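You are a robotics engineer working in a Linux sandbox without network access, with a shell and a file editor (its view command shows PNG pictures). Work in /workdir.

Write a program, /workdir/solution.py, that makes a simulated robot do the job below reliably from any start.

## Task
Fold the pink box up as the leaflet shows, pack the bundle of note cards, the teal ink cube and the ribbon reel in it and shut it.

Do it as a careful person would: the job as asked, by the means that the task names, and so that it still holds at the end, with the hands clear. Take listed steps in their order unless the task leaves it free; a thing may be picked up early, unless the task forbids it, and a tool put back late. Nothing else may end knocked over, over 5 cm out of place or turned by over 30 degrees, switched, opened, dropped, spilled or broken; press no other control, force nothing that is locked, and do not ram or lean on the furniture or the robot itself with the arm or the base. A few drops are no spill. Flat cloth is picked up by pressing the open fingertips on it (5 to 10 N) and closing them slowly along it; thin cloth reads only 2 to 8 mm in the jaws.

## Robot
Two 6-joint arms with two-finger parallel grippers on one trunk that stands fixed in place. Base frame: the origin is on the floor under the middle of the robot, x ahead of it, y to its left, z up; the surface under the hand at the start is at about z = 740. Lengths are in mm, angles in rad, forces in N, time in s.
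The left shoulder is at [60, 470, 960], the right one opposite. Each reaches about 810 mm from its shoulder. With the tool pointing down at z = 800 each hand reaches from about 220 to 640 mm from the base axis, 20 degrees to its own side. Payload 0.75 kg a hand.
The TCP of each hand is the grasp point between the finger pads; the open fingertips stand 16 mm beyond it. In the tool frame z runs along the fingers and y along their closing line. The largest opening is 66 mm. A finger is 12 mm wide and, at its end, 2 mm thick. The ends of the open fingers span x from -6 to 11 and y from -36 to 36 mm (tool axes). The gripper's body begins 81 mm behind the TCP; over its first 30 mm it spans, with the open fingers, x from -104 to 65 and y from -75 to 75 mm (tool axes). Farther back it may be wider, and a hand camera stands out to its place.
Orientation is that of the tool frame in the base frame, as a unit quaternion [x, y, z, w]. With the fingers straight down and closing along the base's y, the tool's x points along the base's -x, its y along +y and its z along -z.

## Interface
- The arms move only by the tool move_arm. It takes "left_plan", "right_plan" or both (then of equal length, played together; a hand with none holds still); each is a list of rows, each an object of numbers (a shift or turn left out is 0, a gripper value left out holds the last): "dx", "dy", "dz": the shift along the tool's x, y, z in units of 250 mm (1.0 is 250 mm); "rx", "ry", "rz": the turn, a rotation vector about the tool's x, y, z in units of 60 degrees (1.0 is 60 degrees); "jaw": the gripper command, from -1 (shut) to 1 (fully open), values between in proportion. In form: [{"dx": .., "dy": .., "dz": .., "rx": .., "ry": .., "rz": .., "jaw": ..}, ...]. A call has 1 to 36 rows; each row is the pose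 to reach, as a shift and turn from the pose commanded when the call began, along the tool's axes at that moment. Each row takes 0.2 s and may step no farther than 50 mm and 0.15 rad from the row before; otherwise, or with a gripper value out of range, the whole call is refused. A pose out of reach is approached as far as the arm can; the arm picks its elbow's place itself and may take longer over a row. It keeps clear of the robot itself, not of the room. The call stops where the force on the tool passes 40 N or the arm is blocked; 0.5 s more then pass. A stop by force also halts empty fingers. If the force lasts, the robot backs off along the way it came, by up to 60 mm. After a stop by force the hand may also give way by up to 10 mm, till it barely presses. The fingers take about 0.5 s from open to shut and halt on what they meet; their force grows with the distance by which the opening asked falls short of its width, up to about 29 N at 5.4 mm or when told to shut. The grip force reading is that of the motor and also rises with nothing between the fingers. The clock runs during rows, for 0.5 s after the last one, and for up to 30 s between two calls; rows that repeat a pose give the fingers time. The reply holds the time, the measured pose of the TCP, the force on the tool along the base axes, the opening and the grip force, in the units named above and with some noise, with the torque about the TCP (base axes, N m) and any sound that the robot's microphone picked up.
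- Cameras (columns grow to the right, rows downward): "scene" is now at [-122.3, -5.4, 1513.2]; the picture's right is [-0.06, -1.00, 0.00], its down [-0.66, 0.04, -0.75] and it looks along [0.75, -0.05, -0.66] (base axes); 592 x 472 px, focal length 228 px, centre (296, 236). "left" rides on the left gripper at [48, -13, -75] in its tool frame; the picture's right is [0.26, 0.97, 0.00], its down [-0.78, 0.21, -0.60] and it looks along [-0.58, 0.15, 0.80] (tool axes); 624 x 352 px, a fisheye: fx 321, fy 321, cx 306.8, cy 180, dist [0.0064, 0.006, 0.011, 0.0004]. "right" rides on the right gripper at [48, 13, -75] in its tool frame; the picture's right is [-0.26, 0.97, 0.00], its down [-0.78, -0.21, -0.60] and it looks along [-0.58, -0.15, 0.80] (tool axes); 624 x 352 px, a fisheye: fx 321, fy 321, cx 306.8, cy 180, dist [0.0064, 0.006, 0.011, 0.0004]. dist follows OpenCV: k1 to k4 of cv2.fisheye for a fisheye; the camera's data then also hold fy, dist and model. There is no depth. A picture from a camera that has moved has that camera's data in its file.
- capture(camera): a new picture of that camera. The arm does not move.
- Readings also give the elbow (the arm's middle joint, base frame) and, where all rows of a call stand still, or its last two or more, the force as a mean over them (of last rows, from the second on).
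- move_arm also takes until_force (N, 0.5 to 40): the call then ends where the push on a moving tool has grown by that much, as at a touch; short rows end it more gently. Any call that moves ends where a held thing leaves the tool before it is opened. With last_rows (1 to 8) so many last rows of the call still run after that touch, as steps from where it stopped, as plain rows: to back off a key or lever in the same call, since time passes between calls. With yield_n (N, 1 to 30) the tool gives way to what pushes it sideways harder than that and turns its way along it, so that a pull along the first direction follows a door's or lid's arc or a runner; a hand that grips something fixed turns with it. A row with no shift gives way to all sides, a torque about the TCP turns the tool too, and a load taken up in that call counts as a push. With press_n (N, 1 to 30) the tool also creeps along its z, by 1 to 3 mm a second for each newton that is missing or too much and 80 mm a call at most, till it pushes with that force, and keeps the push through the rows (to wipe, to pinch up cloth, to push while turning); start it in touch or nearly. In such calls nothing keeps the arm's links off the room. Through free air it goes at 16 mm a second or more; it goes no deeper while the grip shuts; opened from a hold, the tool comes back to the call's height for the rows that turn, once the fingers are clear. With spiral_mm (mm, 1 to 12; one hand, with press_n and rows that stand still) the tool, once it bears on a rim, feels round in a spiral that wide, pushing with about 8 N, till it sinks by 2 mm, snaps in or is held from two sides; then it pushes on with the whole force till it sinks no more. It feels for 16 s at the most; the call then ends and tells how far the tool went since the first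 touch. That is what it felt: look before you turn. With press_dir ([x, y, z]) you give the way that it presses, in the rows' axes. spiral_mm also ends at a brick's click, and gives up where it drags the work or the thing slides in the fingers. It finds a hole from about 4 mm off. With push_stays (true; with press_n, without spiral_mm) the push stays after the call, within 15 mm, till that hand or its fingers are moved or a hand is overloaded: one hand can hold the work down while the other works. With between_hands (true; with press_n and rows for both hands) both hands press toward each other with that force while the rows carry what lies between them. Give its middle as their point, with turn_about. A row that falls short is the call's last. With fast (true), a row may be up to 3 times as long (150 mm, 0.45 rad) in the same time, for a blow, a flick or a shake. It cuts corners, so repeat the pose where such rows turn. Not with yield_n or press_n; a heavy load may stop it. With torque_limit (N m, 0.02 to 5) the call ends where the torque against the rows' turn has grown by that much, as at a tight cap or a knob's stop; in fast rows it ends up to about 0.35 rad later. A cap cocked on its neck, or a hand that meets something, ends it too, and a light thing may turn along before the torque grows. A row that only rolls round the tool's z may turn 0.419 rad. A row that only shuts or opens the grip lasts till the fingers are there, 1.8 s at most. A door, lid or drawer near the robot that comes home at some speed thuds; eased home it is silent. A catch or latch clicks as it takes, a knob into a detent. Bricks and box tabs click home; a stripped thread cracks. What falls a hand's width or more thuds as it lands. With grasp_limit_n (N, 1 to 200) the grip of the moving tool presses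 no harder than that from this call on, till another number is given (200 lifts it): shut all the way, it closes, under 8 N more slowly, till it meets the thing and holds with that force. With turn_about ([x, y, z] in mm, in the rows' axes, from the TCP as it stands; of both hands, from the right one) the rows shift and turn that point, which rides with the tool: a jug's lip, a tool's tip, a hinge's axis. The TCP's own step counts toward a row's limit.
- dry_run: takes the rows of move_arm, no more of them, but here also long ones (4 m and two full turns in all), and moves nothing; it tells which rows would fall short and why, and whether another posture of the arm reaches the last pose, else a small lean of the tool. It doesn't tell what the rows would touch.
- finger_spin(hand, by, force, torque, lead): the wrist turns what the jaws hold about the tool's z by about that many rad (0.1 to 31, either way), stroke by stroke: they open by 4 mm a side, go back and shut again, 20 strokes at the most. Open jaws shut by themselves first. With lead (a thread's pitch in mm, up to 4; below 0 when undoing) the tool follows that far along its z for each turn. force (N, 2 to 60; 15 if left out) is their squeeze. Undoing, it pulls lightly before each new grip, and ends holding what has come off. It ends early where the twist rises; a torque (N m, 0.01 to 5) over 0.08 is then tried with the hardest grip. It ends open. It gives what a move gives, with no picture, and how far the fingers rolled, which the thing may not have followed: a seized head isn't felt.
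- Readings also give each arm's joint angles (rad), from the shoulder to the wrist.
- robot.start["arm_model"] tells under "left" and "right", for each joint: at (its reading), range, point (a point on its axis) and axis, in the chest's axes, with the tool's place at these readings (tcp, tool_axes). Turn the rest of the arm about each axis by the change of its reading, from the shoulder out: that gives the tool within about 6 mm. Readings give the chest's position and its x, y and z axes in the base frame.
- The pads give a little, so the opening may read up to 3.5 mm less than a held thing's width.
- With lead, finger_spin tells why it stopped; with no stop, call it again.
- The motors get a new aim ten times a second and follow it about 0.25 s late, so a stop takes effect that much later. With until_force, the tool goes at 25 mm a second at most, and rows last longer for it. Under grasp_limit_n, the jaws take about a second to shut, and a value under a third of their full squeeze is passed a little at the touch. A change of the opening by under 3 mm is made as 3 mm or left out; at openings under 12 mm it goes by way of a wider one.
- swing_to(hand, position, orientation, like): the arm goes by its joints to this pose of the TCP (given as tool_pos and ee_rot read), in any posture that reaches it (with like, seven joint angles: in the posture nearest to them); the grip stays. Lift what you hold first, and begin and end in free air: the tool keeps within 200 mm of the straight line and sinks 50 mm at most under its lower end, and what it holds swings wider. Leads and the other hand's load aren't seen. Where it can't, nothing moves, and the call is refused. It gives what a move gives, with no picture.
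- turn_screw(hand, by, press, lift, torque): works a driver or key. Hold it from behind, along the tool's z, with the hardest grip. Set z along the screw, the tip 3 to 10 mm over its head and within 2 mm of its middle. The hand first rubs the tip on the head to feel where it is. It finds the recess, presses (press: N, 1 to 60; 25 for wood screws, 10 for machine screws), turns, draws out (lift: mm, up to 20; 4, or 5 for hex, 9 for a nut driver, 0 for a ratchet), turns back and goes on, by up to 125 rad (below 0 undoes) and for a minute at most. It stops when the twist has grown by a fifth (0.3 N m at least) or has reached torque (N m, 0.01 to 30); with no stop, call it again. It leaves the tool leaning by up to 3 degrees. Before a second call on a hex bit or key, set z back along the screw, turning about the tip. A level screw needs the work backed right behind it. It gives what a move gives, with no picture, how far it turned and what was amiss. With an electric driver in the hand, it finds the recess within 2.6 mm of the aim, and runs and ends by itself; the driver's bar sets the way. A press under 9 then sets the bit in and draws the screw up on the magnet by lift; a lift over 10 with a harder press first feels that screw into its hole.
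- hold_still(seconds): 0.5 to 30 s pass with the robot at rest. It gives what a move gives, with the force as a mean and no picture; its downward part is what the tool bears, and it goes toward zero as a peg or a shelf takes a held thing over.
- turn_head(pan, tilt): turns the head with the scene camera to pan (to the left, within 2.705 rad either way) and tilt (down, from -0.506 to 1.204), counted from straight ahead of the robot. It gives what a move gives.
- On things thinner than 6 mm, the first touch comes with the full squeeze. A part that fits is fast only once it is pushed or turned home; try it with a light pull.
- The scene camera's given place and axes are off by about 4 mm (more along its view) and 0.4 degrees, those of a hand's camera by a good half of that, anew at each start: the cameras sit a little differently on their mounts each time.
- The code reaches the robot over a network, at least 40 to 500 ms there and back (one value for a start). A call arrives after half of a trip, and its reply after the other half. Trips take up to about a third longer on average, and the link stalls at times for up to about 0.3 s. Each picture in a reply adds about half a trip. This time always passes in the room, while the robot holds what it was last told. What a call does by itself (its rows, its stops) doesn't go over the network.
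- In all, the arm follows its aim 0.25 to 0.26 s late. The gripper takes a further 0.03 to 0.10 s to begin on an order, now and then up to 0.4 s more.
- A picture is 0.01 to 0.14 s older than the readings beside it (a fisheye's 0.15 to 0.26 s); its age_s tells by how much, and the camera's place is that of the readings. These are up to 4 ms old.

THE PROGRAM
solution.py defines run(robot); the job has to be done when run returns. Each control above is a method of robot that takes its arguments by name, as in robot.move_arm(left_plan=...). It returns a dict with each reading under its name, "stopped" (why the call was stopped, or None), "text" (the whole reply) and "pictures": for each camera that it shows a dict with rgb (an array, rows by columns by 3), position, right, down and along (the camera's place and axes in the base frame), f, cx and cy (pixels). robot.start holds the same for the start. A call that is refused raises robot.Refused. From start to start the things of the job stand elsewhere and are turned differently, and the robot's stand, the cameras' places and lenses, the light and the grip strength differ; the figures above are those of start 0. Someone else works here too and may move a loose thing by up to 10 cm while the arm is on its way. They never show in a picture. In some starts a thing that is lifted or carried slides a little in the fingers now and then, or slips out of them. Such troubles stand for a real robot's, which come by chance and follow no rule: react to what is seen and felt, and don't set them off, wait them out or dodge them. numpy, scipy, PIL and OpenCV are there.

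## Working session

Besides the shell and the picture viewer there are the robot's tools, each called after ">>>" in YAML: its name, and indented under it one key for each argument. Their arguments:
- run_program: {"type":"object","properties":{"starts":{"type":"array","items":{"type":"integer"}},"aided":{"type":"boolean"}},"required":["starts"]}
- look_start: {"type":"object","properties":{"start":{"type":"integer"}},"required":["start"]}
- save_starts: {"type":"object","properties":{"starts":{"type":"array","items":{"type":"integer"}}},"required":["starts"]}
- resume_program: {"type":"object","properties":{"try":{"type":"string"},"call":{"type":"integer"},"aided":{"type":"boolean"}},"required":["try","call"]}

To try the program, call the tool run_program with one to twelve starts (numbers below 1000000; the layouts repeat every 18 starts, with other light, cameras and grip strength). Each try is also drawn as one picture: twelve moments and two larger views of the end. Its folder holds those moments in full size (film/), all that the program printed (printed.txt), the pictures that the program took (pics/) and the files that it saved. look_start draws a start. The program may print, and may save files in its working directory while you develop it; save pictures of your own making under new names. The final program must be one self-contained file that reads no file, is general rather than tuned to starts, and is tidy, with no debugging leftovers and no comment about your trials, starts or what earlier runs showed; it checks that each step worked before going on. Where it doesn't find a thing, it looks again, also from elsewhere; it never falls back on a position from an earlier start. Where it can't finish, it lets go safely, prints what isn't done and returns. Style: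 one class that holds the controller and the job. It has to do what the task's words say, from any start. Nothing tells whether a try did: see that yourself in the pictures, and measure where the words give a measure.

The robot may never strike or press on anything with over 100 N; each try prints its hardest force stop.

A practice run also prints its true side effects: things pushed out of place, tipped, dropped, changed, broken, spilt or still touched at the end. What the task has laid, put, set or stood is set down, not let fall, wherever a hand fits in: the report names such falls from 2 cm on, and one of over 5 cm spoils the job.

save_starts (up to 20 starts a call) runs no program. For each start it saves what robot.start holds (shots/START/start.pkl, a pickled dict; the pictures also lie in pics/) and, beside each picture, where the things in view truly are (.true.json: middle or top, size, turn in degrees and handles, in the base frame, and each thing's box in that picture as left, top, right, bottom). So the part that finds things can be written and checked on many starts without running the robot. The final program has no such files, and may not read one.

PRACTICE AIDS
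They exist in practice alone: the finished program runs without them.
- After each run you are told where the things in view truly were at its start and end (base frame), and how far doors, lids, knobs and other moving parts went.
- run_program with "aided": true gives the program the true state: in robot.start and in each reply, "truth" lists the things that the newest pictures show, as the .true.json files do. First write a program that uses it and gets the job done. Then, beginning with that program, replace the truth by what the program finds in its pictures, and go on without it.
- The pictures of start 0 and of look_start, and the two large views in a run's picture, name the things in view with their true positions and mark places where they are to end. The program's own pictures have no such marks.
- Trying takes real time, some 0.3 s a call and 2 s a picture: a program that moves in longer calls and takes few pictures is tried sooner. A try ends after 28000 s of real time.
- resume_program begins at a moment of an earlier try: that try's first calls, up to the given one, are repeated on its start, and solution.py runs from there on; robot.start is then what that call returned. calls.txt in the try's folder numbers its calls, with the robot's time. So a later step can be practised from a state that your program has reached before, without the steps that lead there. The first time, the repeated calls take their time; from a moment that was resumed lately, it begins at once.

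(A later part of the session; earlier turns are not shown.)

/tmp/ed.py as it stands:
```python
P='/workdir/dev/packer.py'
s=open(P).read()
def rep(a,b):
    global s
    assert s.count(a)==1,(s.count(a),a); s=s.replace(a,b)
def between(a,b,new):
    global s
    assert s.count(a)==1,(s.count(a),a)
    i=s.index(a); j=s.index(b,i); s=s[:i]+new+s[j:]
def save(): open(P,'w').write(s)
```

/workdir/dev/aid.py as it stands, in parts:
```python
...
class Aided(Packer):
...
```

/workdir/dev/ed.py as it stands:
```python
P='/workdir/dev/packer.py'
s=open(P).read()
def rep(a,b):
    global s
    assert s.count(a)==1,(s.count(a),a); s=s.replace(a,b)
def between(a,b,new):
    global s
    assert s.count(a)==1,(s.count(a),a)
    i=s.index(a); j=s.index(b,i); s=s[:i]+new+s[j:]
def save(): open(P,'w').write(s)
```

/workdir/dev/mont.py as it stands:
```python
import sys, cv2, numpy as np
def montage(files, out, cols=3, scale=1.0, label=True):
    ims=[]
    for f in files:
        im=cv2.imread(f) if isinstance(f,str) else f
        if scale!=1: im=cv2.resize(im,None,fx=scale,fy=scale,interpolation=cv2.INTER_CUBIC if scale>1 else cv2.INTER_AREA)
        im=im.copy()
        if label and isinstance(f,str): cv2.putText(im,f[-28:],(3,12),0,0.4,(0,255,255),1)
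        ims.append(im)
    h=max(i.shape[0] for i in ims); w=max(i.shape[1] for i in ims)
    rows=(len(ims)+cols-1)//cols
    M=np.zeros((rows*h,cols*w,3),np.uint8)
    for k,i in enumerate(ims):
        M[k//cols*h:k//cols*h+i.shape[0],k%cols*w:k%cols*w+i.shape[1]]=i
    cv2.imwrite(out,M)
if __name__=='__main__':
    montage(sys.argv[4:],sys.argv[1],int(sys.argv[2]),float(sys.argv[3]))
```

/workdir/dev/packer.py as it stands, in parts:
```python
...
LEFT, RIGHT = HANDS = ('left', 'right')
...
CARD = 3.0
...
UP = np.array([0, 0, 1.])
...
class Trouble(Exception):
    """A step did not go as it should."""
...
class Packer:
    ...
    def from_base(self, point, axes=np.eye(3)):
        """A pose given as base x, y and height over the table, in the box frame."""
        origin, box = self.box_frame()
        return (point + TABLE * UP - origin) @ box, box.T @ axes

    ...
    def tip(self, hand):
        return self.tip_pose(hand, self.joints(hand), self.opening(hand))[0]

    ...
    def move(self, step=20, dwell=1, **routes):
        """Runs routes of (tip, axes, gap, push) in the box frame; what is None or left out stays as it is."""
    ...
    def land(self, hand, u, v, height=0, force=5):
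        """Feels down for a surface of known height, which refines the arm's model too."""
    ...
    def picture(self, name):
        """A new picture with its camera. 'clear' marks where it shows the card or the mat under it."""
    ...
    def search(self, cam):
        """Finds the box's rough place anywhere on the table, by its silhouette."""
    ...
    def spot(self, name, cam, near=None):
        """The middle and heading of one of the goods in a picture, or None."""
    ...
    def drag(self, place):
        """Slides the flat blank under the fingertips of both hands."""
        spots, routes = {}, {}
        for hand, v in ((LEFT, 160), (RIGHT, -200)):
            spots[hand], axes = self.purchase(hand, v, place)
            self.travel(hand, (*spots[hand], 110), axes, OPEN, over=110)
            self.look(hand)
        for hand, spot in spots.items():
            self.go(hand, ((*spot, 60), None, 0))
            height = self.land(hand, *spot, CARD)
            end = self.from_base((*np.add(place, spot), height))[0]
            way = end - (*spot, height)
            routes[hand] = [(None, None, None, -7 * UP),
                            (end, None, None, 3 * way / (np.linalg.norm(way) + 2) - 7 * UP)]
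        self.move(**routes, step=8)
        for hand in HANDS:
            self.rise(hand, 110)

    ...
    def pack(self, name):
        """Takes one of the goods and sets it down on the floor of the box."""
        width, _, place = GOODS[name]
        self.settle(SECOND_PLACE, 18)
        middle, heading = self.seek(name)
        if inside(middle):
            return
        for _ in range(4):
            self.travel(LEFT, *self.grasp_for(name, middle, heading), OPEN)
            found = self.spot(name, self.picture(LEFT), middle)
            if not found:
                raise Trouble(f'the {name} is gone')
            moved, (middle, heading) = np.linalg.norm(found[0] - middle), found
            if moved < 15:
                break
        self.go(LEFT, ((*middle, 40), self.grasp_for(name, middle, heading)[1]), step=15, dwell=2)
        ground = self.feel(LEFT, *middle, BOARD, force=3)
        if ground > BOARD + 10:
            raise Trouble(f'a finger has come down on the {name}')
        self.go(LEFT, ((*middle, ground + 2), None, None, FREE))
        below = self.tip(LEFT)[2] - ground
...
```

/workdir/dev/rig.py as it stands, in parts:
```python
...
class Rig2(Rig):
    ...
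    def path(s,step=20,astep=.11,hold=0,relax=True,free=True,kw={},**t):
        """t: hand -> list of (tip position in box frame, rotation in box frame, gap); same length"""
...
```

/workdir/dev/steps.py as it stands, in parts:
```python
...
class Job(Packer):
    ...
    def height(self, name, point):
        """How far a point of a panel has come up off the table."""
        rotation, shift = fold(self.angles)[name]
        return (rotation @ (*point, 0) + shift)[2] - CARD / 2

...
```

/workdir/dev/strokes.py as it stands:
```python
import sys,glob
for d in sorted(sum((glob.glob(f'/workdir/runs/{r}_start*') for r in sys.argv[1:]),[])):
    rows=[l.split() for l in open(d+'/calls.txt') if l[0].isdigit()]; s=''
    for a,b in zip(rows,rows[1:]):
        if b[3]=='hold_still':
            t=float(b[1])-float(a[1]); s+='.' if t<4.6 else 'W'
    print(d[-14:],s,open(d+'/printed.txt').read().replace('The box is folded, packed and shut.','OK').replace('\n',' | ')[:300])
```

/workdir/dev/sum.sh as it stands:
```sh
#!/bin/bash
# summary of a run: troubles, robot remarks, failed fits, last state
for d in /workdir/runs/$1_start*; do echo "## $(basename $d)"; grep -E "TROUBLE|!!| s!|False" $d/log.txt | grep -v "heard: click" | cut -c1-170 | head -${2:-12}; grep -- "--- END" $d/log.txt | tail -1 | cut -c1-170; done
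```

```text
truly, at the start (base frame, mm): pink box middle [456.0, -222.0, 741.0], turned -167.0 degrees; bundle of note cards middle [494.0, 110.0, 757.0], turned -107.0 degrees; pink box inside top [456.0, -223.0, 743.0], turned -167.0 degrees; teal ink cube middle [406.0, 137.0, 757.0], turned -107.0 degrees; ribbon reel middle [333.0, 159.0, 757.0], turned -107.0 degrees; pink box right front ear middle [316.0, -144.0, 741.0], turned to -0.0 degrees (shut 90.0, open 0.0); pink box right side middle [341.0, -249.0, 741.0], turned to 0.0 degrees (shut 90.0, open 0.0); pink box front wall middle [431.0, -116.0, 741.0], turned to -0.0 degrees (shut 90.0, open 0.0); pink box wall top middle [424.0, -87.0, 741.0], turned to -0.0 degrees (shut 90.0, open 0.0); pink box inner wall middle [417.0, -59.0, 741.0], turned to -0.0 degrees (shut 90.0, open 0.0); order board middle [419.0, 132.0, 744.0], turned -107.0 degrees; pink box right back ear middle [366.0, -353.0, 741.0], turned to 0.0 degrees (shut 90.0, open 0.0); folded yellow t-shirt middle [431.0, 361.0, 792.0], turned -90.0 degrees; pink box left front ear middle [546.0, -90.0, 741.0], turned to -0.0 degrees (shut 90.0, open 0.0); pink box back wall middle [481.0, -327.0, 741.0], turned to -0.0 degrees (shut 90.0, open 0.0); folded yellow t-shirt middle [437.0, 355.0, 771.0], turned -89.0 degrees
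truly, at the end (base frame, mm): pink box middle [354.0, -83.0, 741.0], turned -180.0 degrees; bundle of note cards middle [383.0, -74.0, 751.0], turned -179.0 degrees; teal ink cube middle [317.0, -52.0, 751.0], turned 178.0 degrees; folded yellow t-shirt middle [431.0, 361.0, 792.0], turned -90.0 degrees; folded yellow t-shirt middle [437.0, 355.0, 771.0], turned -89.0 degrees; folded yellow t-shirt middle [440.0, 359.0, 750.0], turned -91.0 degrees; order board middle [419.0, 132.0, 744.0], turned -107.0 degrees; pink box back wall middle [354.0, -165.0, 768.0], turned to 87.7 degrees (shut 90.0, open 0.0); teal letter peg middle [457.0, -817.0, 762.0], turned -90.0 degrees; purple letter peg middle [523.0, -817.0, 762.0], turned -90.0 degrees; pink box lid middle [354.0, -90.0, 792.0], turned to 94.1 degrees (shut 90.0, open 0.0); pink box leaflet middle [785.0, -462.0, 873.0], turned -96.0 degrees; pink box wall top middle [353.0, -4.0, 795.0], turned to 79.9 degrees (shut 90.0, open 0.0); brown letter peg middle [457.0, -857.0, 762.0], turned -90.0 degrees; pink box front wall middle [353.0, -1.0, 768.0], turned to 89.6 degrees (shut 90.0, open 0.0); pink box right front ear middle [291.0, -5.0, 768.0], turned to 89.6 degrees (shut 90.0, open 0.0)
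truly, parts that move: pink box right front ear turns from 90 (shut) to 0 (open) degrees: -0 at the start, -27.9 to 147.5 on the way, 89.6 at the end; pink box right side turns from 90 (shut) to 0 (open) degrees: 0 at the start, 0 to 146.9 on the way, 89.6 at the end; pink box front wall turns from 90 (shut) to 0 (open) degrees: -0 at the start, -2.2 to 90.9 on the way, 89.6 at the end; pink box wall top turns from 90 (shut) to 0 (open) degrees: -0 at the start, -0.3 to 97.3 on the way, 79.9 at the end; pink box inner wall turns from 90 (shut) to 0 (open) degrees: -0 at the start, -1.5 to 109 on the way, 99.2 at the end; pink box right back ear turns from 90 (shut) to 0 (open) degrees: 0 at the start, -27.9 to 147 on the way, 89.5 at the end; pink box left front ear turns from 90 (shut) to 0 (open) degrees: -0 at the start, -17 to 145.4 on the way, 89.6 at the end; pink box back wall turns from 90 (shut) to 0 (open) degrees: -0 at the start, -0.6 to 90.5 on the way, 87.7 at the end
The box is folded, packed and shut.

start 126: the program ran to its end; ended at 1152 s after 496 calls; force stops 0; side effects: none; picture: runs/085_start126/film.png
truly, at the start (base frame, mm): pink box middle [361.0, -77.0, 741.0], turned 179.0 degrees; bundle of note cards middle [596.0, 139.0, 757.0], turned -103.0 degrees; pink box inside top [361.0, -78.0, 743.0], turned 179.0 degrees; teal ink cube middle [506.0, 159.0, 757.0], turned -103.0 degrees; ribbon reel middle [432.0, 176.0, 757.0], turned -103.0 degrees; pink box back wall middle [360.0, -185.0, 741.0], turned to -0.0 degrees (shut 90.0, open 0.0); pink box right side middle [243.0, -75.0, 741.0], turned to -0.0 degrees (shut 90.0, open 0.0); pink box right back ear middle [242.0, -183.0, 741.0], turned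 to 0.0 degrees (shut 90.0, open 0.0); pink box front wall middle [363.0, 32.0, 741.0], turned to -0.0 degrees (shut 90.0, open 0.0); pink box left side middle [479.0, -78.0, 741.0], turned to -0.0 degrees (shut 90.0, open 0.0); pink box right front ear middle [245.0, 32.0, 741.0], turned to -0.0 degrees (shut 90.0, open 0.0); pink box left back ear middle [478.0, -186.0, 741.0], turned to 0.0 degrees (shut 90.0, open 0.0); pink box wall top middle [363.0, 61.0, 741.0], turned to -0.0 degrees (shut 90.0, open 0.0); pink box lid middle [359.0, -288.0, 741.0], turned to 0.0 degrees (shut 90.0, open 0.0); folded yellow t-shirt middle [431.0, 411.0, 792.0], turned -90.0 degrees; pink box right lid wing middle [251.0, -290.0, 741.0], turned to 0.0 degrees (shut 90.0, open 0.0)
truly, at the end (base frame, mm): pink box middle [349.0, -91.0, 741.0], turned 179.0 degrees; bundle of note cards middle [381.0, -81.0, 751.0], turned -180.0 degrees; teal ink cube middle [315.0, -59.0, 751.0], turned -179.0 degrees; folded yellow t-shirt middle [431.0, 411.0, 792.0], turned -90.0 degrees; folded yellow t-shirt middle [437.0, 405.0, 771.0], turned -89.0 degrees; folded yellow t-shirt middle [440.0, 409.0, 750.0], turned -91.0 degrees; teal letter peg middle [457.0, -767.0, 762.0], turned -90.0 degrees; purple letter peg middle [523.0, -767.0, 762.0], turned -90.0 degrees; order board middle [520.0, 156.0, 744.0], turned -103.0 degrees; brown letter peg middle [457.0, -807.0, 762.0], turned -90.0 degrees; yellow letter peg middle [523.0, -807.0, 762.0], turned -90.0 degrees; pink box lid middle [349.0, -98.0, 792.0], turned to 94.1 degrees (shut 90.0, open 0.0); red letter peg middle [457.0, -847.0, 762.0], turned -90.0 degrees; pink box leaflet middle [764.0, -376.0, 873.0], turned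 -76.0 degrees; pink box wall top middle [350.0, -12.0, 795.0], turned to 79.9 degrees (shut 90.0, open 0.0); letter rack middle [490.0, -847.0, 749.0], turned -90.0 degrees
truly, parts that move: pink box back wall turns from 90 (shut) to 0 (open) degrees: -0 at the start, -0.5 to 90.5 on the way, 87.7 at the end; pink box right side turns from 90 (shut) to 0 (open) degrees: -0 at the start, -0 to 145.8 on the way, 89.6 at the end; pink box right back ear turns from 90 (shut) to 0 (open) degrees: 0 at the start, -26.5 to 146.9 on the way, 89.8 at the end; pink box front wall turns from 90 (shut) to 0 (open) degrees: -0 at the start, -2.3 to 91 on the way, 89.6 at the end; pink box left side turns from 90 (shut) to 0 (open) degrees: -0 at the start, -0 to 141.7 on the way, 89.6 at the end; pink box right front ear turns from 90 (shut) to 0 (open) degrees: -0 at the start, -26.5 to 147.8 on the way, 89.6 at the end; pink box left back ear turns from 90 (shut) to 0 (open) degrees: 0 at the start, -14.6 to 147 on the way, 89.8 at the end; pink box wall top turns from 90 (shut) to 0 (open) degrees: -0 at the start, -0.3 to 97.2 on the way, 79.9 at the end
The box is folded, packed and shut.

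start 127: the program ran to its end; ended at 1147 s after 492 calls; force stops 0; side effects: none; picture: runs/085_start127/film.png
truly, at the start (base frame, mm): pink box middle [363.0, -120.0, 741.0], turned -170.0 degrees; bundle of note cards middle [412.0, 209.0, 757.0], turned 92.0 degrees; pink box inside top [364.0, -122.0, 743.0], turned -170.0 degrees; teal ink cube middle [504.0, 212.0, 757.0], turned 92.0 degrees; ribbon reel middle [580.0, 215.0, 757.0], turned 92.0 degrees; pink box back wall middle [383.0, -227.0, 741.0], turned to -0.0 degrees (shut 90.0, open 0.0); pink box left side middle [480.0, -99.0, 741.0], turned to 0.0 degrees (shut 90.0, open 0.0); pink box left back ear middle [499.0, -205.0, 741.0], turned to 0.0 degrees (shut 90.0, open 0.0); pink box right side middle [247.0, -141.0, 741.0], turned to 0.0 degrees (shut 90.0, open 0.0); pink box front wall middle [344.0, -14.0, 741.0], turned to -0.0 degrees (shut 90.0, open 0.0); pink box right back ear middle [266.0, -247.0, 741.0], turned to 0.0 degrees (shut 90.0, open 0.0); pink box left front ear middle [460.0, 6.0, 741.0], turned to -0.0 degrees (shut 90.0, open 0.0); pink box lid middle [401.0, -328.0, 741.0], turned to 0.0 degrees (shut 90.0, open 0.0); pink box wall top middle [339.0, 16.0, 741.0], turned to -0.0 degrees (shut 90.0, open 0.0); pink box left lid wing middle [507.0, -312.0, 741.0], turned to 0.0 degrees (shut 90.0, open 0.0); pink box right front ear middle [228.0, -36.0, 741.0], turned to -0.0 degrees (shut 90.0, open 0.0)
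truly, at the end (base frame, mm): pink box middle [352.0, -78.0, 741.0], turned 179.0 degrees; bundle of note cards middle [384.0, -68.0, 751.0], turned -1.0 degrees; teal ink cube middle [318.0, -45.0, 751.0], turned -2.0 degrees; folded yellow t-shirt middle [381.0, 411.0, 792.0], turned -90.0 degrees; folded yellow t-shirt middle [387.0, 405.0, 771.0], turned -89.0 degrees; folded yellow t-shirt middle [390.0, 409.0, 750.0], turned -91.0 degrees; pink box leaflet middle [662.0, -402.0, 873.0], turned -105.0 degrees; order board middle [490.0, 211.0, 744.0], turned 92.0 degrees; teal letter peg middle [407.0, -767.0, 762.0], turned -90.0 degrees; purple letter peg middle [473.0, -767.0, 762.0], turned -90.0 degrees; brown letter peg middle [407.0, -807.0, 762.0], turned -90.0 degrees; yellow letter peg middle [473.0, -807.0, 762.0], turned -90.0 degrees; red letter peg middle [407.0, -847.0, 762.0], turned -90.0 degrees; pink box lid middle [352.0, -85.0, 793.0], turned to 93.4 degrees (shut 90.0, open 0.0); pink box wall top middle [353.0, 0.0, 795.0], turned to 80.8 degrees (shut 90.0, open 0.0); grey letter peg middle [473.0, -847.0, 762.0], turned -90.0 degrees
truly, parts that move: pink box back wall turns from 90 (shut) to 0 (open) degrees: -0 at the start, -0.7 to 90.5 on the way, 87.7 at the end; pink box left side turns from 90 (shut) to 0 (open) degrees: 0 at the start, 0 to 142 on the way, 89.4 at the end; pink box left back ear turns from 90 (shut) to 0 (open) degrees: 0 at the start, -15.2 to 147.6 on the way, 89.6 at the end; pink box right side turns from 90 (shut) to 0 (open) degrees: 0 at the start, 0 to 146.8 on the way, 89.4 at the end; pink box front wall turns from 90 (shut) to 0 (open) degrees: -0 at the start, -2.1 to 90.7 on the way, 89.5 at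 the end; pink box right back ear turns from 90 (shut) to 0 (open) degrees: 0 at the start, -27.9 to 146.1 on the way, 89.5 at the end; pink box left front ear turns from 90 (shut) to 0 (open) degrees: -0 at the start, -15.3 to 144.6 on the way, 89.6 at the end; pink box lid turns from 90 (shut) to 0 (open) degrees: 0 at the start, -6.4 to 93.4 on the way, 93.4 at the end
The box is folded, packed and shut.

start 128: the program ran to its end; ended at 1394 s after 530 calls; force stops 0; side effects: none; picture: runs/085_start128/film.png
truly, at the start (base frame, mm): pink box middle [440.0, -148.0, 741.0], turned 170.0 degrees; bundle of note cards middle [336.0, 123.0, 757.0], turned 89.0 degrees; pink box inside top [440.0, -150.0, 743.0], turned 170.0 degrees; teal ink cube middle [428.0, 122.0, 757.0], turned 89.0 degrees; ribbon reel middle [504.0, 122.0, 757.0], turned 89.0 degrees; order board middle [414.0, 123.0, 744.0], turned 89.0 degrees; folded yellow t-shirt middle [431.0, 361.0, 792.0], turned -90.0 degrees; folded yellow t-shirt middle [437.0, 355.0, 771.0], turned -89.0 degrees; pink box right side middle [324.0, -127.0, 741.0], turned to 0.0 degrees (shut 90.0, open 0.0); folded yellow t-shirt middle [440.0, 359.0, 750.0], turned -91.0 degrees; pink box inner wall middle [470.0, 17.0, 741.0], turned to -0.0 degrees (shut 90.0, open 0.0); pink box right front ear middle [343.0, -22.0, 741.0], turned to -0.0 degrees (shut 90.0, open 0.0); pink box right back ear middle [305.0, -233.0, 741.0], turned to 0.0 degrees (shut 90.0, open 0.0); pink box wall top middle [465.0, -12.0, 741.0], turned to -0.0 degrees (shut 90.0, open 0.0); pink box front wall middle [459.0, -41.0, 741.0], turned to -0.0 degrees (shut 90.0, open 0.0); pink box back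 wall middle [421.0, -255.0, 741.0], turned to -0.0 degrees (shut 90.0, open 0.0)
truly, at the end (base frame, mm): pink box middle [353.0, -80.0, 741.0], turned 180.0 degrees; bundle of note cards middle [383.0, -69.0, 751.0], turned 0.0 degrees; teal ink cube middle [316.0, -50.0, 751.0], turned 4.0 degrees; folded yellow t-shirt middle [431.0, 361.0, 792.0], turned -90.0 degrees; folded yellow t-shirt middle [437.0, 355.0, 771.0], turned -89.0 degrees; folded yellow t-shirt middle [440.0, 359.0, 750.0], turned -91.0 degrees; order board middle [414.0, 123.0, 744.0], turned 89.0 degrees; pink box back wall middle [353.0, -162.0, 768.0], turned to 87.7 degrees (shut 90.0, open 0.0); pink box leaflet middle [736.0, -402.0, 873.0], turned -95.0 degrees; teal letter peg middle [457.0, -817.0, 762.0], turned -90.0 degrees; purple letter peg middle [523.0, -817.0, 762.0], turned -90.0 degrees; pink box lid middle [353.0, -87.0, 792.0], turned to 93.9 degrees (shut 90.0, open 0.0); pink box wall top middle [353.0, -1.0, 795.0], turned to 80.0 degrees (shut 90.0, open 0.0); brown letter peg middle [457.0, -857.0, 762.0], turned -90.0 degrees; pink box right front ear middle [291.0, -1.0, 768.0], turned to 89.6 degrees (shut 90.0, open 0.0); pink box front wall middle [353.0, 2.0, 768.0], turned to 89.6 degrees (shut 90.0, open 0.0)
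truly, parts that move: pink box right side turns from 90 (shut) to 0 (open) degrees: 0 at the start, 0 to 145.7 on the way, 89.5 at the end; pink box inner wall turns from 90 (shut) to 0 (open) degrees: -0 at the start, -1.5 to 109 on the way, 99.1 at the end; pink box right front ear turns from 90 (shut) to 0 (open) degrees: -0 at the start, -26.3 to 146.9 on the way, 89.6 at the end; pink box right back ear turns from 90 (shut) to 0 (open) degrees: 0 at the start, -26.3 to 146.9 on the way, 89.7 at the end; pink box wall top turns from 90 (shut) to 0 (open) degrees: -0 at the start, -0.3 to 97.2 on the way, 80 at the end; pink box front wall turns from 90 (shut) to 0 (open) degrees: -0 at the start, -1.5 to 90.7 on the way, 89.6 at the end; pink box back wall turns from 90 (shut) to 0 (open) degrees: -0 at the start, -0.8 to 90.5 on the way, 87.7 at the end; pink box lid flap turns from 90 (shut) to 0 (open) degrees: 0 at the start, -24.2 to 102.4 on the way, 85.9 at the end
The box is folded, packed and shut.

start 129: the program ran to its end; ended at 1137 s after 493 calls; force stops 0; side effects: none; picture: runs/085_start129/film.png
truly, at the start (base frame, mm): pink box middle [428.0, -132.0, 741.0], turned -168.0 degrees; bundle of note cards middle [440.0, 149.0, 757.0], turned 70.0 degrees; pink box inside top [429.0, -134.0, 743.0], turned -168.0 degrees; teal ink cube middle [527.0, 118.0, 757.0], turned 70.0 degrees; ribbon reel middle [598.0, 92.0, 757.0], turned 70.0 degrees; pink box inner wall middle [393.0, 32.0, 741.0], turned to -0.0 degrees (shut 90.0, open 0.0); pink box wall top middle [399.0, 3.0, 741.0], turned to -0.0 degrees (shut 90.0, open 0.0); pink box right front ear middle [290.0, -52.0, 741.0], turned to -0.0 degrees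 (shut 90.0, open 0.0); pink box right side middle [313.0, -157.0, 741.0], turned to 0.0 degrees (shut 90.0, open 0.0); pink box front wall middle [405.0, -26.0, 741.0], turned to -0.0 degrees (shut 90.0, open 0.0); order board middle [514.0, 123.0, 744.0], turned 70.0 degrees; folded yellow t-shirt middle [431.0, 361.0, 792.0], turned -90.0 degrees; folded yellow t-shirt middle [437.0, 355.0, 771.0], turned -89.0 degrees; pink box right back ear middle [336.0, -262.0, 741.0], turned to 0.0 degrees (shut 90.0, open 0.0); pink box left front ear middle [521.0, -2.0, 741.0], turned to -0.0 degrees (shut 90.0, open 0.0); folded yellow t-shirt middle [440.0, 359.0, 750.0], turned -91.0 degrees
truly, at the end (base frame, mm): pink box middle [354.0, -79.0, 741.0], turned 180.0 degrees; bundle of note cards middle [386.0, -69.0, 751.0], turned -2.0 degrees; teal ink cube middle [319.0, -49.0, 751.0], turned 1.0 degrees; folded yellow t-shirt middle [431.0, 361.0, 792.0], turned -90.0 degrees; folded yellow t-shirt middle [437.0, 355.0, 771.0], turned -89.0 degrees; folded yellow t-shirt middle [440.0, 359.0, 750.0], turned -91.0 degrees; pink box back wall middle [354.0, -162.0, 768.0], turned to 87.7 degrees (shut 90.0, open 0.0); pink box right back ear middle [292.0, -157.0, 768.0], turned to 89.7 degrees (shut 90.0, open 0.0); pink box leaflet middle [751.0, -456.0, 873.0], turned -93.0 degrees; order board middle [514.0, 123.0, 744.0], turned 70.0 degrees; teal letter peg middle [457.0, -817.0, 762.0], turned -90.0 degrees; pink box lid middle [354.0, -86.0, 792.0], turned to 94.1 degrees (shut 90.0, open 0.0); purple letter peg middle [523.0, -817.0, 762.0], turned -90.0 degrees; pink box wall top middle [355.0, 0.0, 795.0], turned to 80.1 degrees (shut 90.0, open 0.0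); pink box right front ear middle [292.0, 0.0, 768.0], turned to 89.6 degrees (shut 90.0, open 0.0); pink box front wall middle [355.0, 3.0, 768.0], turned to 89.6 degrees (shut 90.0, open 0.0)
truly, parts that move: pink box inner wall turns from 90 (shut) to 0 (open) degrees: -0 at the start, -1.5 to 110 on the way, 99 at the end; pink box wall top turns from 90 (shut) to 0 (open) degrees: -0 at the start, -0.2 to 97.3 on the way, 80.1 at the end; pink box right front ear turns from 90 (shut) to 0 (open) degrees: -0 at the start, -27.9 to 147.3 on the way, 89.6 at the end; pink box right side turns from 90 (shut) to 0 (open) degrees: 0 at the start, 0 to 146.8 on the way, 89.6 at the end; pink box front wall turns from 90 (shut) to 0 (open) degrees: -0 at the start, -3.2 to 90.9 on the way, 89.6 at the end; pink box right back ear turns from 90 (shut) to 0 (open) degrees: 0 at the start, -27.9 to 147.8 on the way, 89.7 at the end; pink box left front ear turns from 90 (shut) to 0 (open) degrees: -0 at the start, -20.5 to 144.1 on the way, 89.6 at the end; pink box back wall turns from 90 (shut) to 0 (open) degrees: -0 at the start, -0.9 to 90.5 on the way, 87.7 at the end
The box is folded, packed and shut.

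start 130: the program ran to its end; ended at 1258 s after 507 calls; force stops 0; side effects: none; picture: runs/085_start130/film.png
truly, at the start (base frame, mm): pink box middle [409.0, -77.0, 741.0], turned -179.0 degrees; bundle of note cards middle [350.0, 214.0, 757.0], turned 105.0 degrees; pink box inside top [409.0, -79.0, 743.0], turned -179.0 degrees; teal ink cube middle [439.0, 238.0, 757.0], turned 105.0 degrees; ribbon reel middle [512.0, 258.0, 757.0], turned 105.0 degrees; folded yellow t-shirt middle [431.0, 461.0, 792.0], turned -90.0 degrees; folded yellow t-shirt middle [437.0, 455.0, 771.0], turned -89.0 degrees; order board middle [425.0, 235.0, 744.0], turned 105.0 degrees; folded yellow t-shirt middle [440.0, 459.0, 750.0], turned -91.0 degrees; pink box right side middle [291.0, -79.0, 741.0], turned to 0.0 degrees (shut 90.0, open 0.0); pink box right front ear middle [289.0, 28.0, 741.0], turned to -0.0 degrees (shut 90.0, open 0.0); pink box right back ear middle [293.0, -187.0, 741.0], turned to 0.0 degrees (shut 90.0, open 0.0); pink box front wall middle [407.0, 31.0, 741.0], turned to -0.0 degrees (shut 90.0, open 0.0); pink box wall top middle [406.0, 61.0, 741.0], turned to -0.0 degrees (shut 90.0, open 0.0); pink box inner wall middle [406.0, 91.0, 741.0], turned to -0.0 degrees (shut 90.0, open 0.0); pink box back wall middle [411.0, -185.0, 741.0], turned to -0.0 degrees (shut 90.0, open 0.0)
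truly, at the end (base frame, mm): pink box middle [346.0, -81.0, 741.0], turned -180.0 degrees; bundle of note cards middle [377.0, -71.0, 751.0], turned 1.0 degrees; teal ink cube middle [310.0, -52.0, 751.0], turned 0.0 degrees; folded yellow t-shirt middle [431.0, 461.0, 792.0], turned -90.0 degrees; folded yellow t-shirt middle [437.0, 455.0, 771.0], turned -89.0 degrees; folded yellow t-shirt middle [440.0, 459.0, 750.0], turned -91.0 degrees; order board middle [425.0, 234.0, 744.0], turned 105.0 degrees; teal letter peg middle [457.0, -717.0, 762.0], turned -90.0 degrees; purple letter peg middle [523.0, -717.0, 762.0], turned -90.0 degrees; brown letter peg middle [457.0, -758.0, 762.0], turned -90.0 degrees; pink box back wall middle [346.0, -164.0, 768.0], turned to 87.7 degrees (shut 90.0, open 0.0); yellow letter peg middle [523.0, -758.0, 762.0], turned -90.0 degrees; red letter peg middle [457.0, -798.0, 762.0], turned -90.0 degrees; letter rack middle [490.0, -798.0, 749.0], turned -90.0 degrees; grey letter peg middle [523.0, -798.0, 762.0], turned -90.0 degrees; pink box leaflet middle [732.0, -338.0, 873.0], turned -105.0 degrees
truly, parts that move: pink box right side turns from 90 (shut) to 0 (open) degrees: 0 at the start, 0 to 146.8 on the way, 89.4 at the end; pink box right front ear turns from 90 (shut) to 0 (open) degrees: -0 at the start, -27.9 to 146.3 on the way, 89.6 at the end; pink box right back ear turns from 90 (shut) to 0 (open) degrees: 0 at the start, -27.9 to 146.9 on the way, 89.5 at the end; pink box front wall turns from 90 (shut) to 0 (open) degrees: -0 at the start, -2.9 to 90.8 on the way, 89.6 at the end; pink box wall top turns from 90 (shut) to 0 (open) degrees: -0 at the start, -0.3 to 97.4 on the way, 79.8 at the end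; pink box inner wall turns from 90 (shut) to 0 (open) degrees: -0 at the start, -1.5 to 109.7 on the way, 99.3 at the end; pink box back wall turns from 90 (shut) to 0 (open) degrees: -0 at the start, -0.8 to 90.5 on the way, 87.7 at the end; pink box lid flap turns from 90 (shut) to 0 (open) degrees: 0 at the start, -19.3 to 103 on the way, 86.4 at the end
The box is folded, packed and shut.
```

```bash
cd /workdir; dev/sum.sh 085 | grep -v -- "--- END" | tr '\n' ' ' | cut -c1-1500; echo; grep -B14 -A5 TROUBLE runs/085_start123/log.txt | cut -c1-170; python3 dev/strokes.py 085 | cut -c1-50
```

```text
## 085_start114 ## 085_start120 ## 085_start121 471 TROUBLE the teal ink cube is not in the left hand ## 085_start122 ## 085_start123 18 !! stopped in row 9 (right hand): the force on the tool passed its limit at 40 N (the readings are from after the stop); the commanded pose is now the measured one 18 TROUBLE stopped in row 9 (right hand): the force on the tool passed its limit at 40 N (the readings are from after the stop); the commanded pose is now the measured on ## 085_start124 ## 085_start125 ## 085_start126 ## 085_start127 ## 085_start128 ## 085_start129 ## 085_start130 

7 calibrate>settle>drag:764 LOOK  s182/182 l48/48 err [7.  2.8 0.5] 
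8 calibrate>settle>drag>travel:472 | r -1 -202 111 e -1 -2 1 F -1 0 -2 g66.1 | 379 -216 -29 
10 calibrate>settle>drag:764 LOOK  s166/167 r52/56 err [4.8 2.7 0.3] 
11 calibrate>settle>drag:766 | l -3 160 65 e -3 0 5 F -15 6 -2 g0.0 | 379 -216 -29 
12 calibrate>settle>drag>land>feel:486 | l -0 158 19 e -0 -2 6 F -18 9 1 g0.0 | 379 -216 -29 
13 calibrate>settle>drag>land>feel:489 | l 2 157 12 e 2 -3 8 F -25 11 13 g0.0 | 381 -218 -29 
13 LAND 6.3
14 calibrate>settle>drag:766 | r 2 -200 63 e 2 -0 3 F 1 3 0 g0.0 | 381 -218 -29 
15 calibrate>settle>drag>land>feel:486 | r -0 -196 15 e -0 4 2 F 2 1 -1 g0.0 | 381 -218 -29 
16 calibrate>settle>drag>land>feel:489 | r -2 -201 -0 e -2 -1 -1 F 3 3 6 g0.0 | 381 -218 -29 
17 calibrate>settle>drag>land>feel:489 | r -2 -202 -2 e -2 -2 1 F -4 -7 23 g0.0 | 381 -218 -29 
17 LAND -5.4
18 !! stopped in row 9 (right hand): the force on the tool passed its limit at 40 N (the readings are from after the stop); the commanded pose is now the measured one
18 calibrate>settle>drag:772 | l -20 171 11 e 0 0 0 F -19 9 4 g0.0 | r 39 -177 3 e 0 0 0 F 3 2 2 g0.2 | 396 -204 -20 
18 TROUBLE stopped in row 9 (right hand): the force on the tool passed its limit at 40 N (the readings are from after the stop); the commanded pose is now the measured on
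19 let_go>rise:458 | l -15 170 119 e 5 -1 9 F -15 7 -2 g0.0 | 396 -204 -20 
20 let_go>rise:458 | r 39 -177 112 e -1 1 2 F 4 6 1 g0.0 | 396 -204 -20 
21 survey>park>travel:472 | l -365 498 211 e 4 -1 1 F 6 2 4 g0.0 | 396 -204 -20 
22 survey>park>travel:472 | r 109 -245 219 e 0 -2 -1 F -1 -3 1 g0.0 | 396 -204 -20 
23  SURVEY  s221/221 err [2.8 1.1 0.1] 
s/085_start114 ..W..WWWWW...WWWWWW OK | 
s/085_start120 ..W..WWWWW...WWWWWW OK | 
s/085_start121 ..W..WWWWW.....WWWWWW pack the teal
s/085_start122 ..W..WWWWW...WWWWWW OK | 
s/085_start123 ..W..WWWWW....WWWWWW measure the ar
s/085_start124 ..W..WWWWW...WWWWWW OK | 
s/085_start125 ..W..WWWWW...WWWWWW OK | 
s/085_start126 ..W..WWWWW..WWWWWW OK | 
s/085_start127 ..W..WWWWW...WWWWWW OK | 
s/085_start128 ..W..WWWWW....WWWWWW OK | 
s/085_start129 ..W..WWWWW...WWWWWW OK | 
s/085_start130 ..W..WWWWW...WWWWWW OK | 
```

```bash
cd /workdir; python3 - <<'E'
import glob,re,numpy as np
for d in sorted(glob.glob('runs/085_start*')):
    L=open(d+'/log.txt').read().split('\n'); out=[]; last=None
    for i,l in enumerate(L):
        if 'SPOT' in l and ' left ' in l:
            m=re.search(r'SPOT (\w+).* left ([\d.]+) (None|\[([^\]]*)\] (-?\d+)) true \[([^\]]*)\]',l)
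            if not m: out.append('?'+l[:80]); continue
            t=np.array(m[6].split(),float)[:2]; f=m[4] and np.array(m[4].split(),float)
            close='grip' in ''.join(L[i+1:i+3])
            if close: out.append(f"{m[1][0]} {m[2]} "+('None' if f is None else f"d{np.linalg.norm(f-last):.0f}")+f" mv{np.linalg.norm(t-lt):.0f}")
            else: last,lt=f,t
    print(d[-3:],' | '.join(out))
E
```

```text
114 b 0.47 d1 mv0 | t 0.78 d2 mv0 | r 0.35 None mv1
120 b 0.57 d1 mv1 | t 0.82 d0 mv0 | r 0.43 d1 mv0
121 b 0.55 d1 mv0 | t 0.35 None mv85 | t 0.76 d0 mv1 | r 0.35 None mv0
122 b 0.35 None mv0 | t 0.75 d3 mv0 | r 0.35 None mv0
123 b 0.35 None mv1 | t 0.35 None mv0 | r 0.35 None mv0
124 b 0.44 d1 mv0 | t 0.82 d1 mv0 | r 0.35 None mv0
125 b 0.35 None mv0 | t 0.69 d1 mv0 | r 0.37 d1 mv0
126 b 0.35 None mv0 | t 0.84 d1 mv1 | r 0.35 None mv1
127 b 0.61 d1 mv0 | t 0.71 d1 mv0 | r 0.35 None mv0
128 b 0.44 d0 mv0 | t 0.71 d1 mv0 | r 0.35 None mv0
129 b 0.35 None mv0 | t 0.83 d1 mv0 | r 0.35 None mv1
130 b 0.59 d1 mv0 | t 0.80 d0 mv0 | r 0.35 None mv0
```

```bash
cd /workdir; python3 - <<'E'
import glob,sys
sys.path.insert(0,'dev')
from mont import montage
fs=[]
for s in (123,126,120):
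    f=sorted(glob.glob(f'runs/085_start{s}/pics/*_left.png'))[-8:-2]; fs+=f[1::2]
montage(fs,'/tmp/close.png',3,.66)
E
```

```text
(no output)
```

View /tmp/close.png

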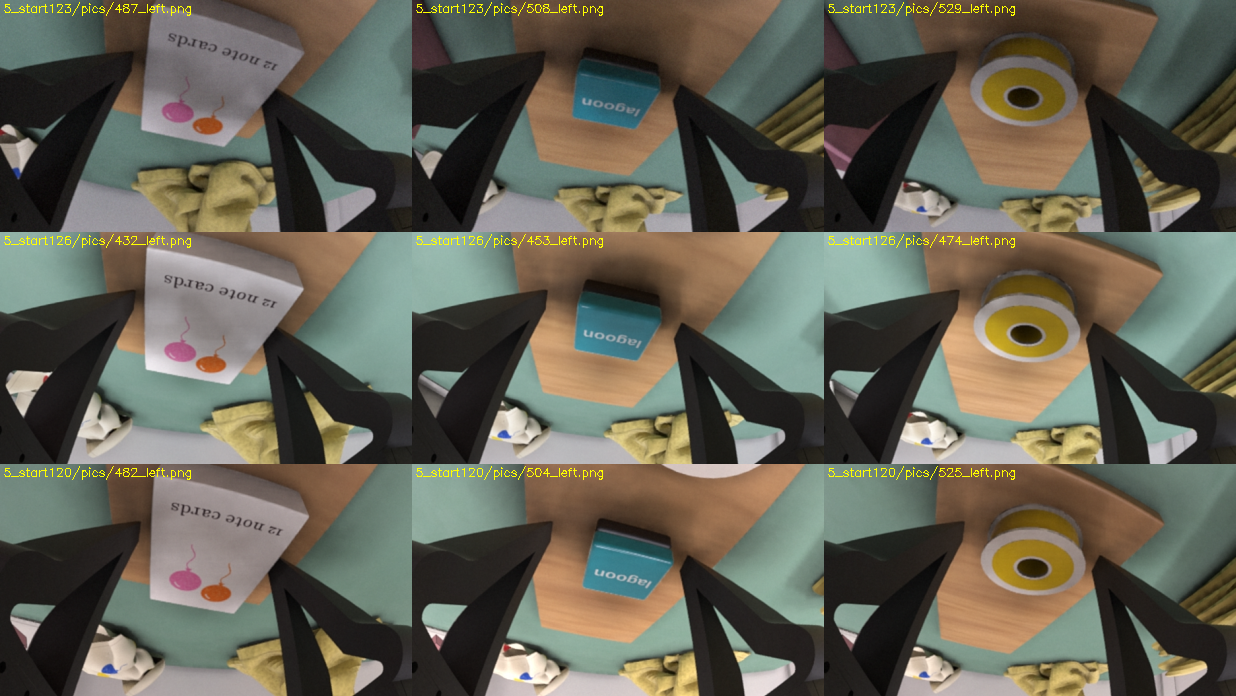

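```bash
cd /workdir; cat > /tmp/e.py <<'E'
from ed import *
rep("""        found = self.spot(name, self.picture(LEFT), middle)
        if found and np.linalg.norm(found[0] - middle) > 1500:
            raise Trouble(f'the {name} has moved')
""","")
rep('''        """Slides the flat blank under the fingertips of both hands."""
        spots, routes = {}, {}
''','''        """Slides the flat blank under the fingertips of both hands, in short legs that follow the table's height."""
        spots, ways = {}, {}
''')
rep("""            height = self.land(hand, *spot, CARD)
            end = self.from_base((*np.add(place, spot), height))[0]
            way = end - (*spot, height)
            routes[hand] = [(None, None, None, -7 * UP),
                            (end, None, None, 3 * way / (np.linalg.norm(way) + 2) - 7 * UP)]
        self.move(**routes, step=8)
""","""            self.land(hand, *spot, CARD)
            ways[hand] = self.from_base((*np.add(place, spot), 0))[0] - (*spot, 0)
        for share in np.linspace(0, 1, 2 + int(max(map(np.linalg.norm, ways.values())) / 24)):
            self.move(step=8, **{hand: [((*spots[hand], self.tip(hand)[2]) + share * way, None, None,
                                         3 * way / (np.linalg.norm(way) + 2) - 7 * UP)] for hand, way in ways.items()})
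""")
save()
E
cd dev; PYTHONPATH=. python3 /tmp/e.py; cd ..; awk 'length>120{print FNR": "length}' dev/packer.py; cat > solution.py <<'E'
import sys; sys.path.insert(0,'/workdir/dev')
from aid import *
def run(robot):
    Aided(robot,stop=2).run()
E
for d in runs/085_start*; do echo $d $(grep -c 'drag:772' $d/log.txt) $(grep SURVEY $d/log.txt | wc -l) $(grep -E 'drag:772' $d/log.txt | sed 's/.*| \([0-9]* -[0-9]* -*[0-9]*\).*/[\1]/'); done
```

```text
runs/085_start114 3 6 [387 -201 12] [406 -193 4] [412 -191 2]
runs/085_start120 3 7 [415 -176 4] [416 -189 1] [413 -187 -1]
runs/085_start121 2 6 [412 -176 -1] [415 -179 -1]
runs/085_start122 2 6 [420 -186 5] [414 -184 2]
runs/085_start123 3 6 [396 -204 -20] [412 -187 -4] [413 -185 -1]
runs/085_start124 1 5 [413 -182 0]
runs/085_start125 1 5 [421 -192 3]
runs/085_start126 1 5 [402 -186 -2]
runs/085_start127 1 4 [413 -179 2]
runs/085_start128 2 5 [415 -185 -1] [415 -184 -1]
runs/085_start129 1 4 [416 -177 3]
runs/085_start130 1 5 [410 -178 0]
```

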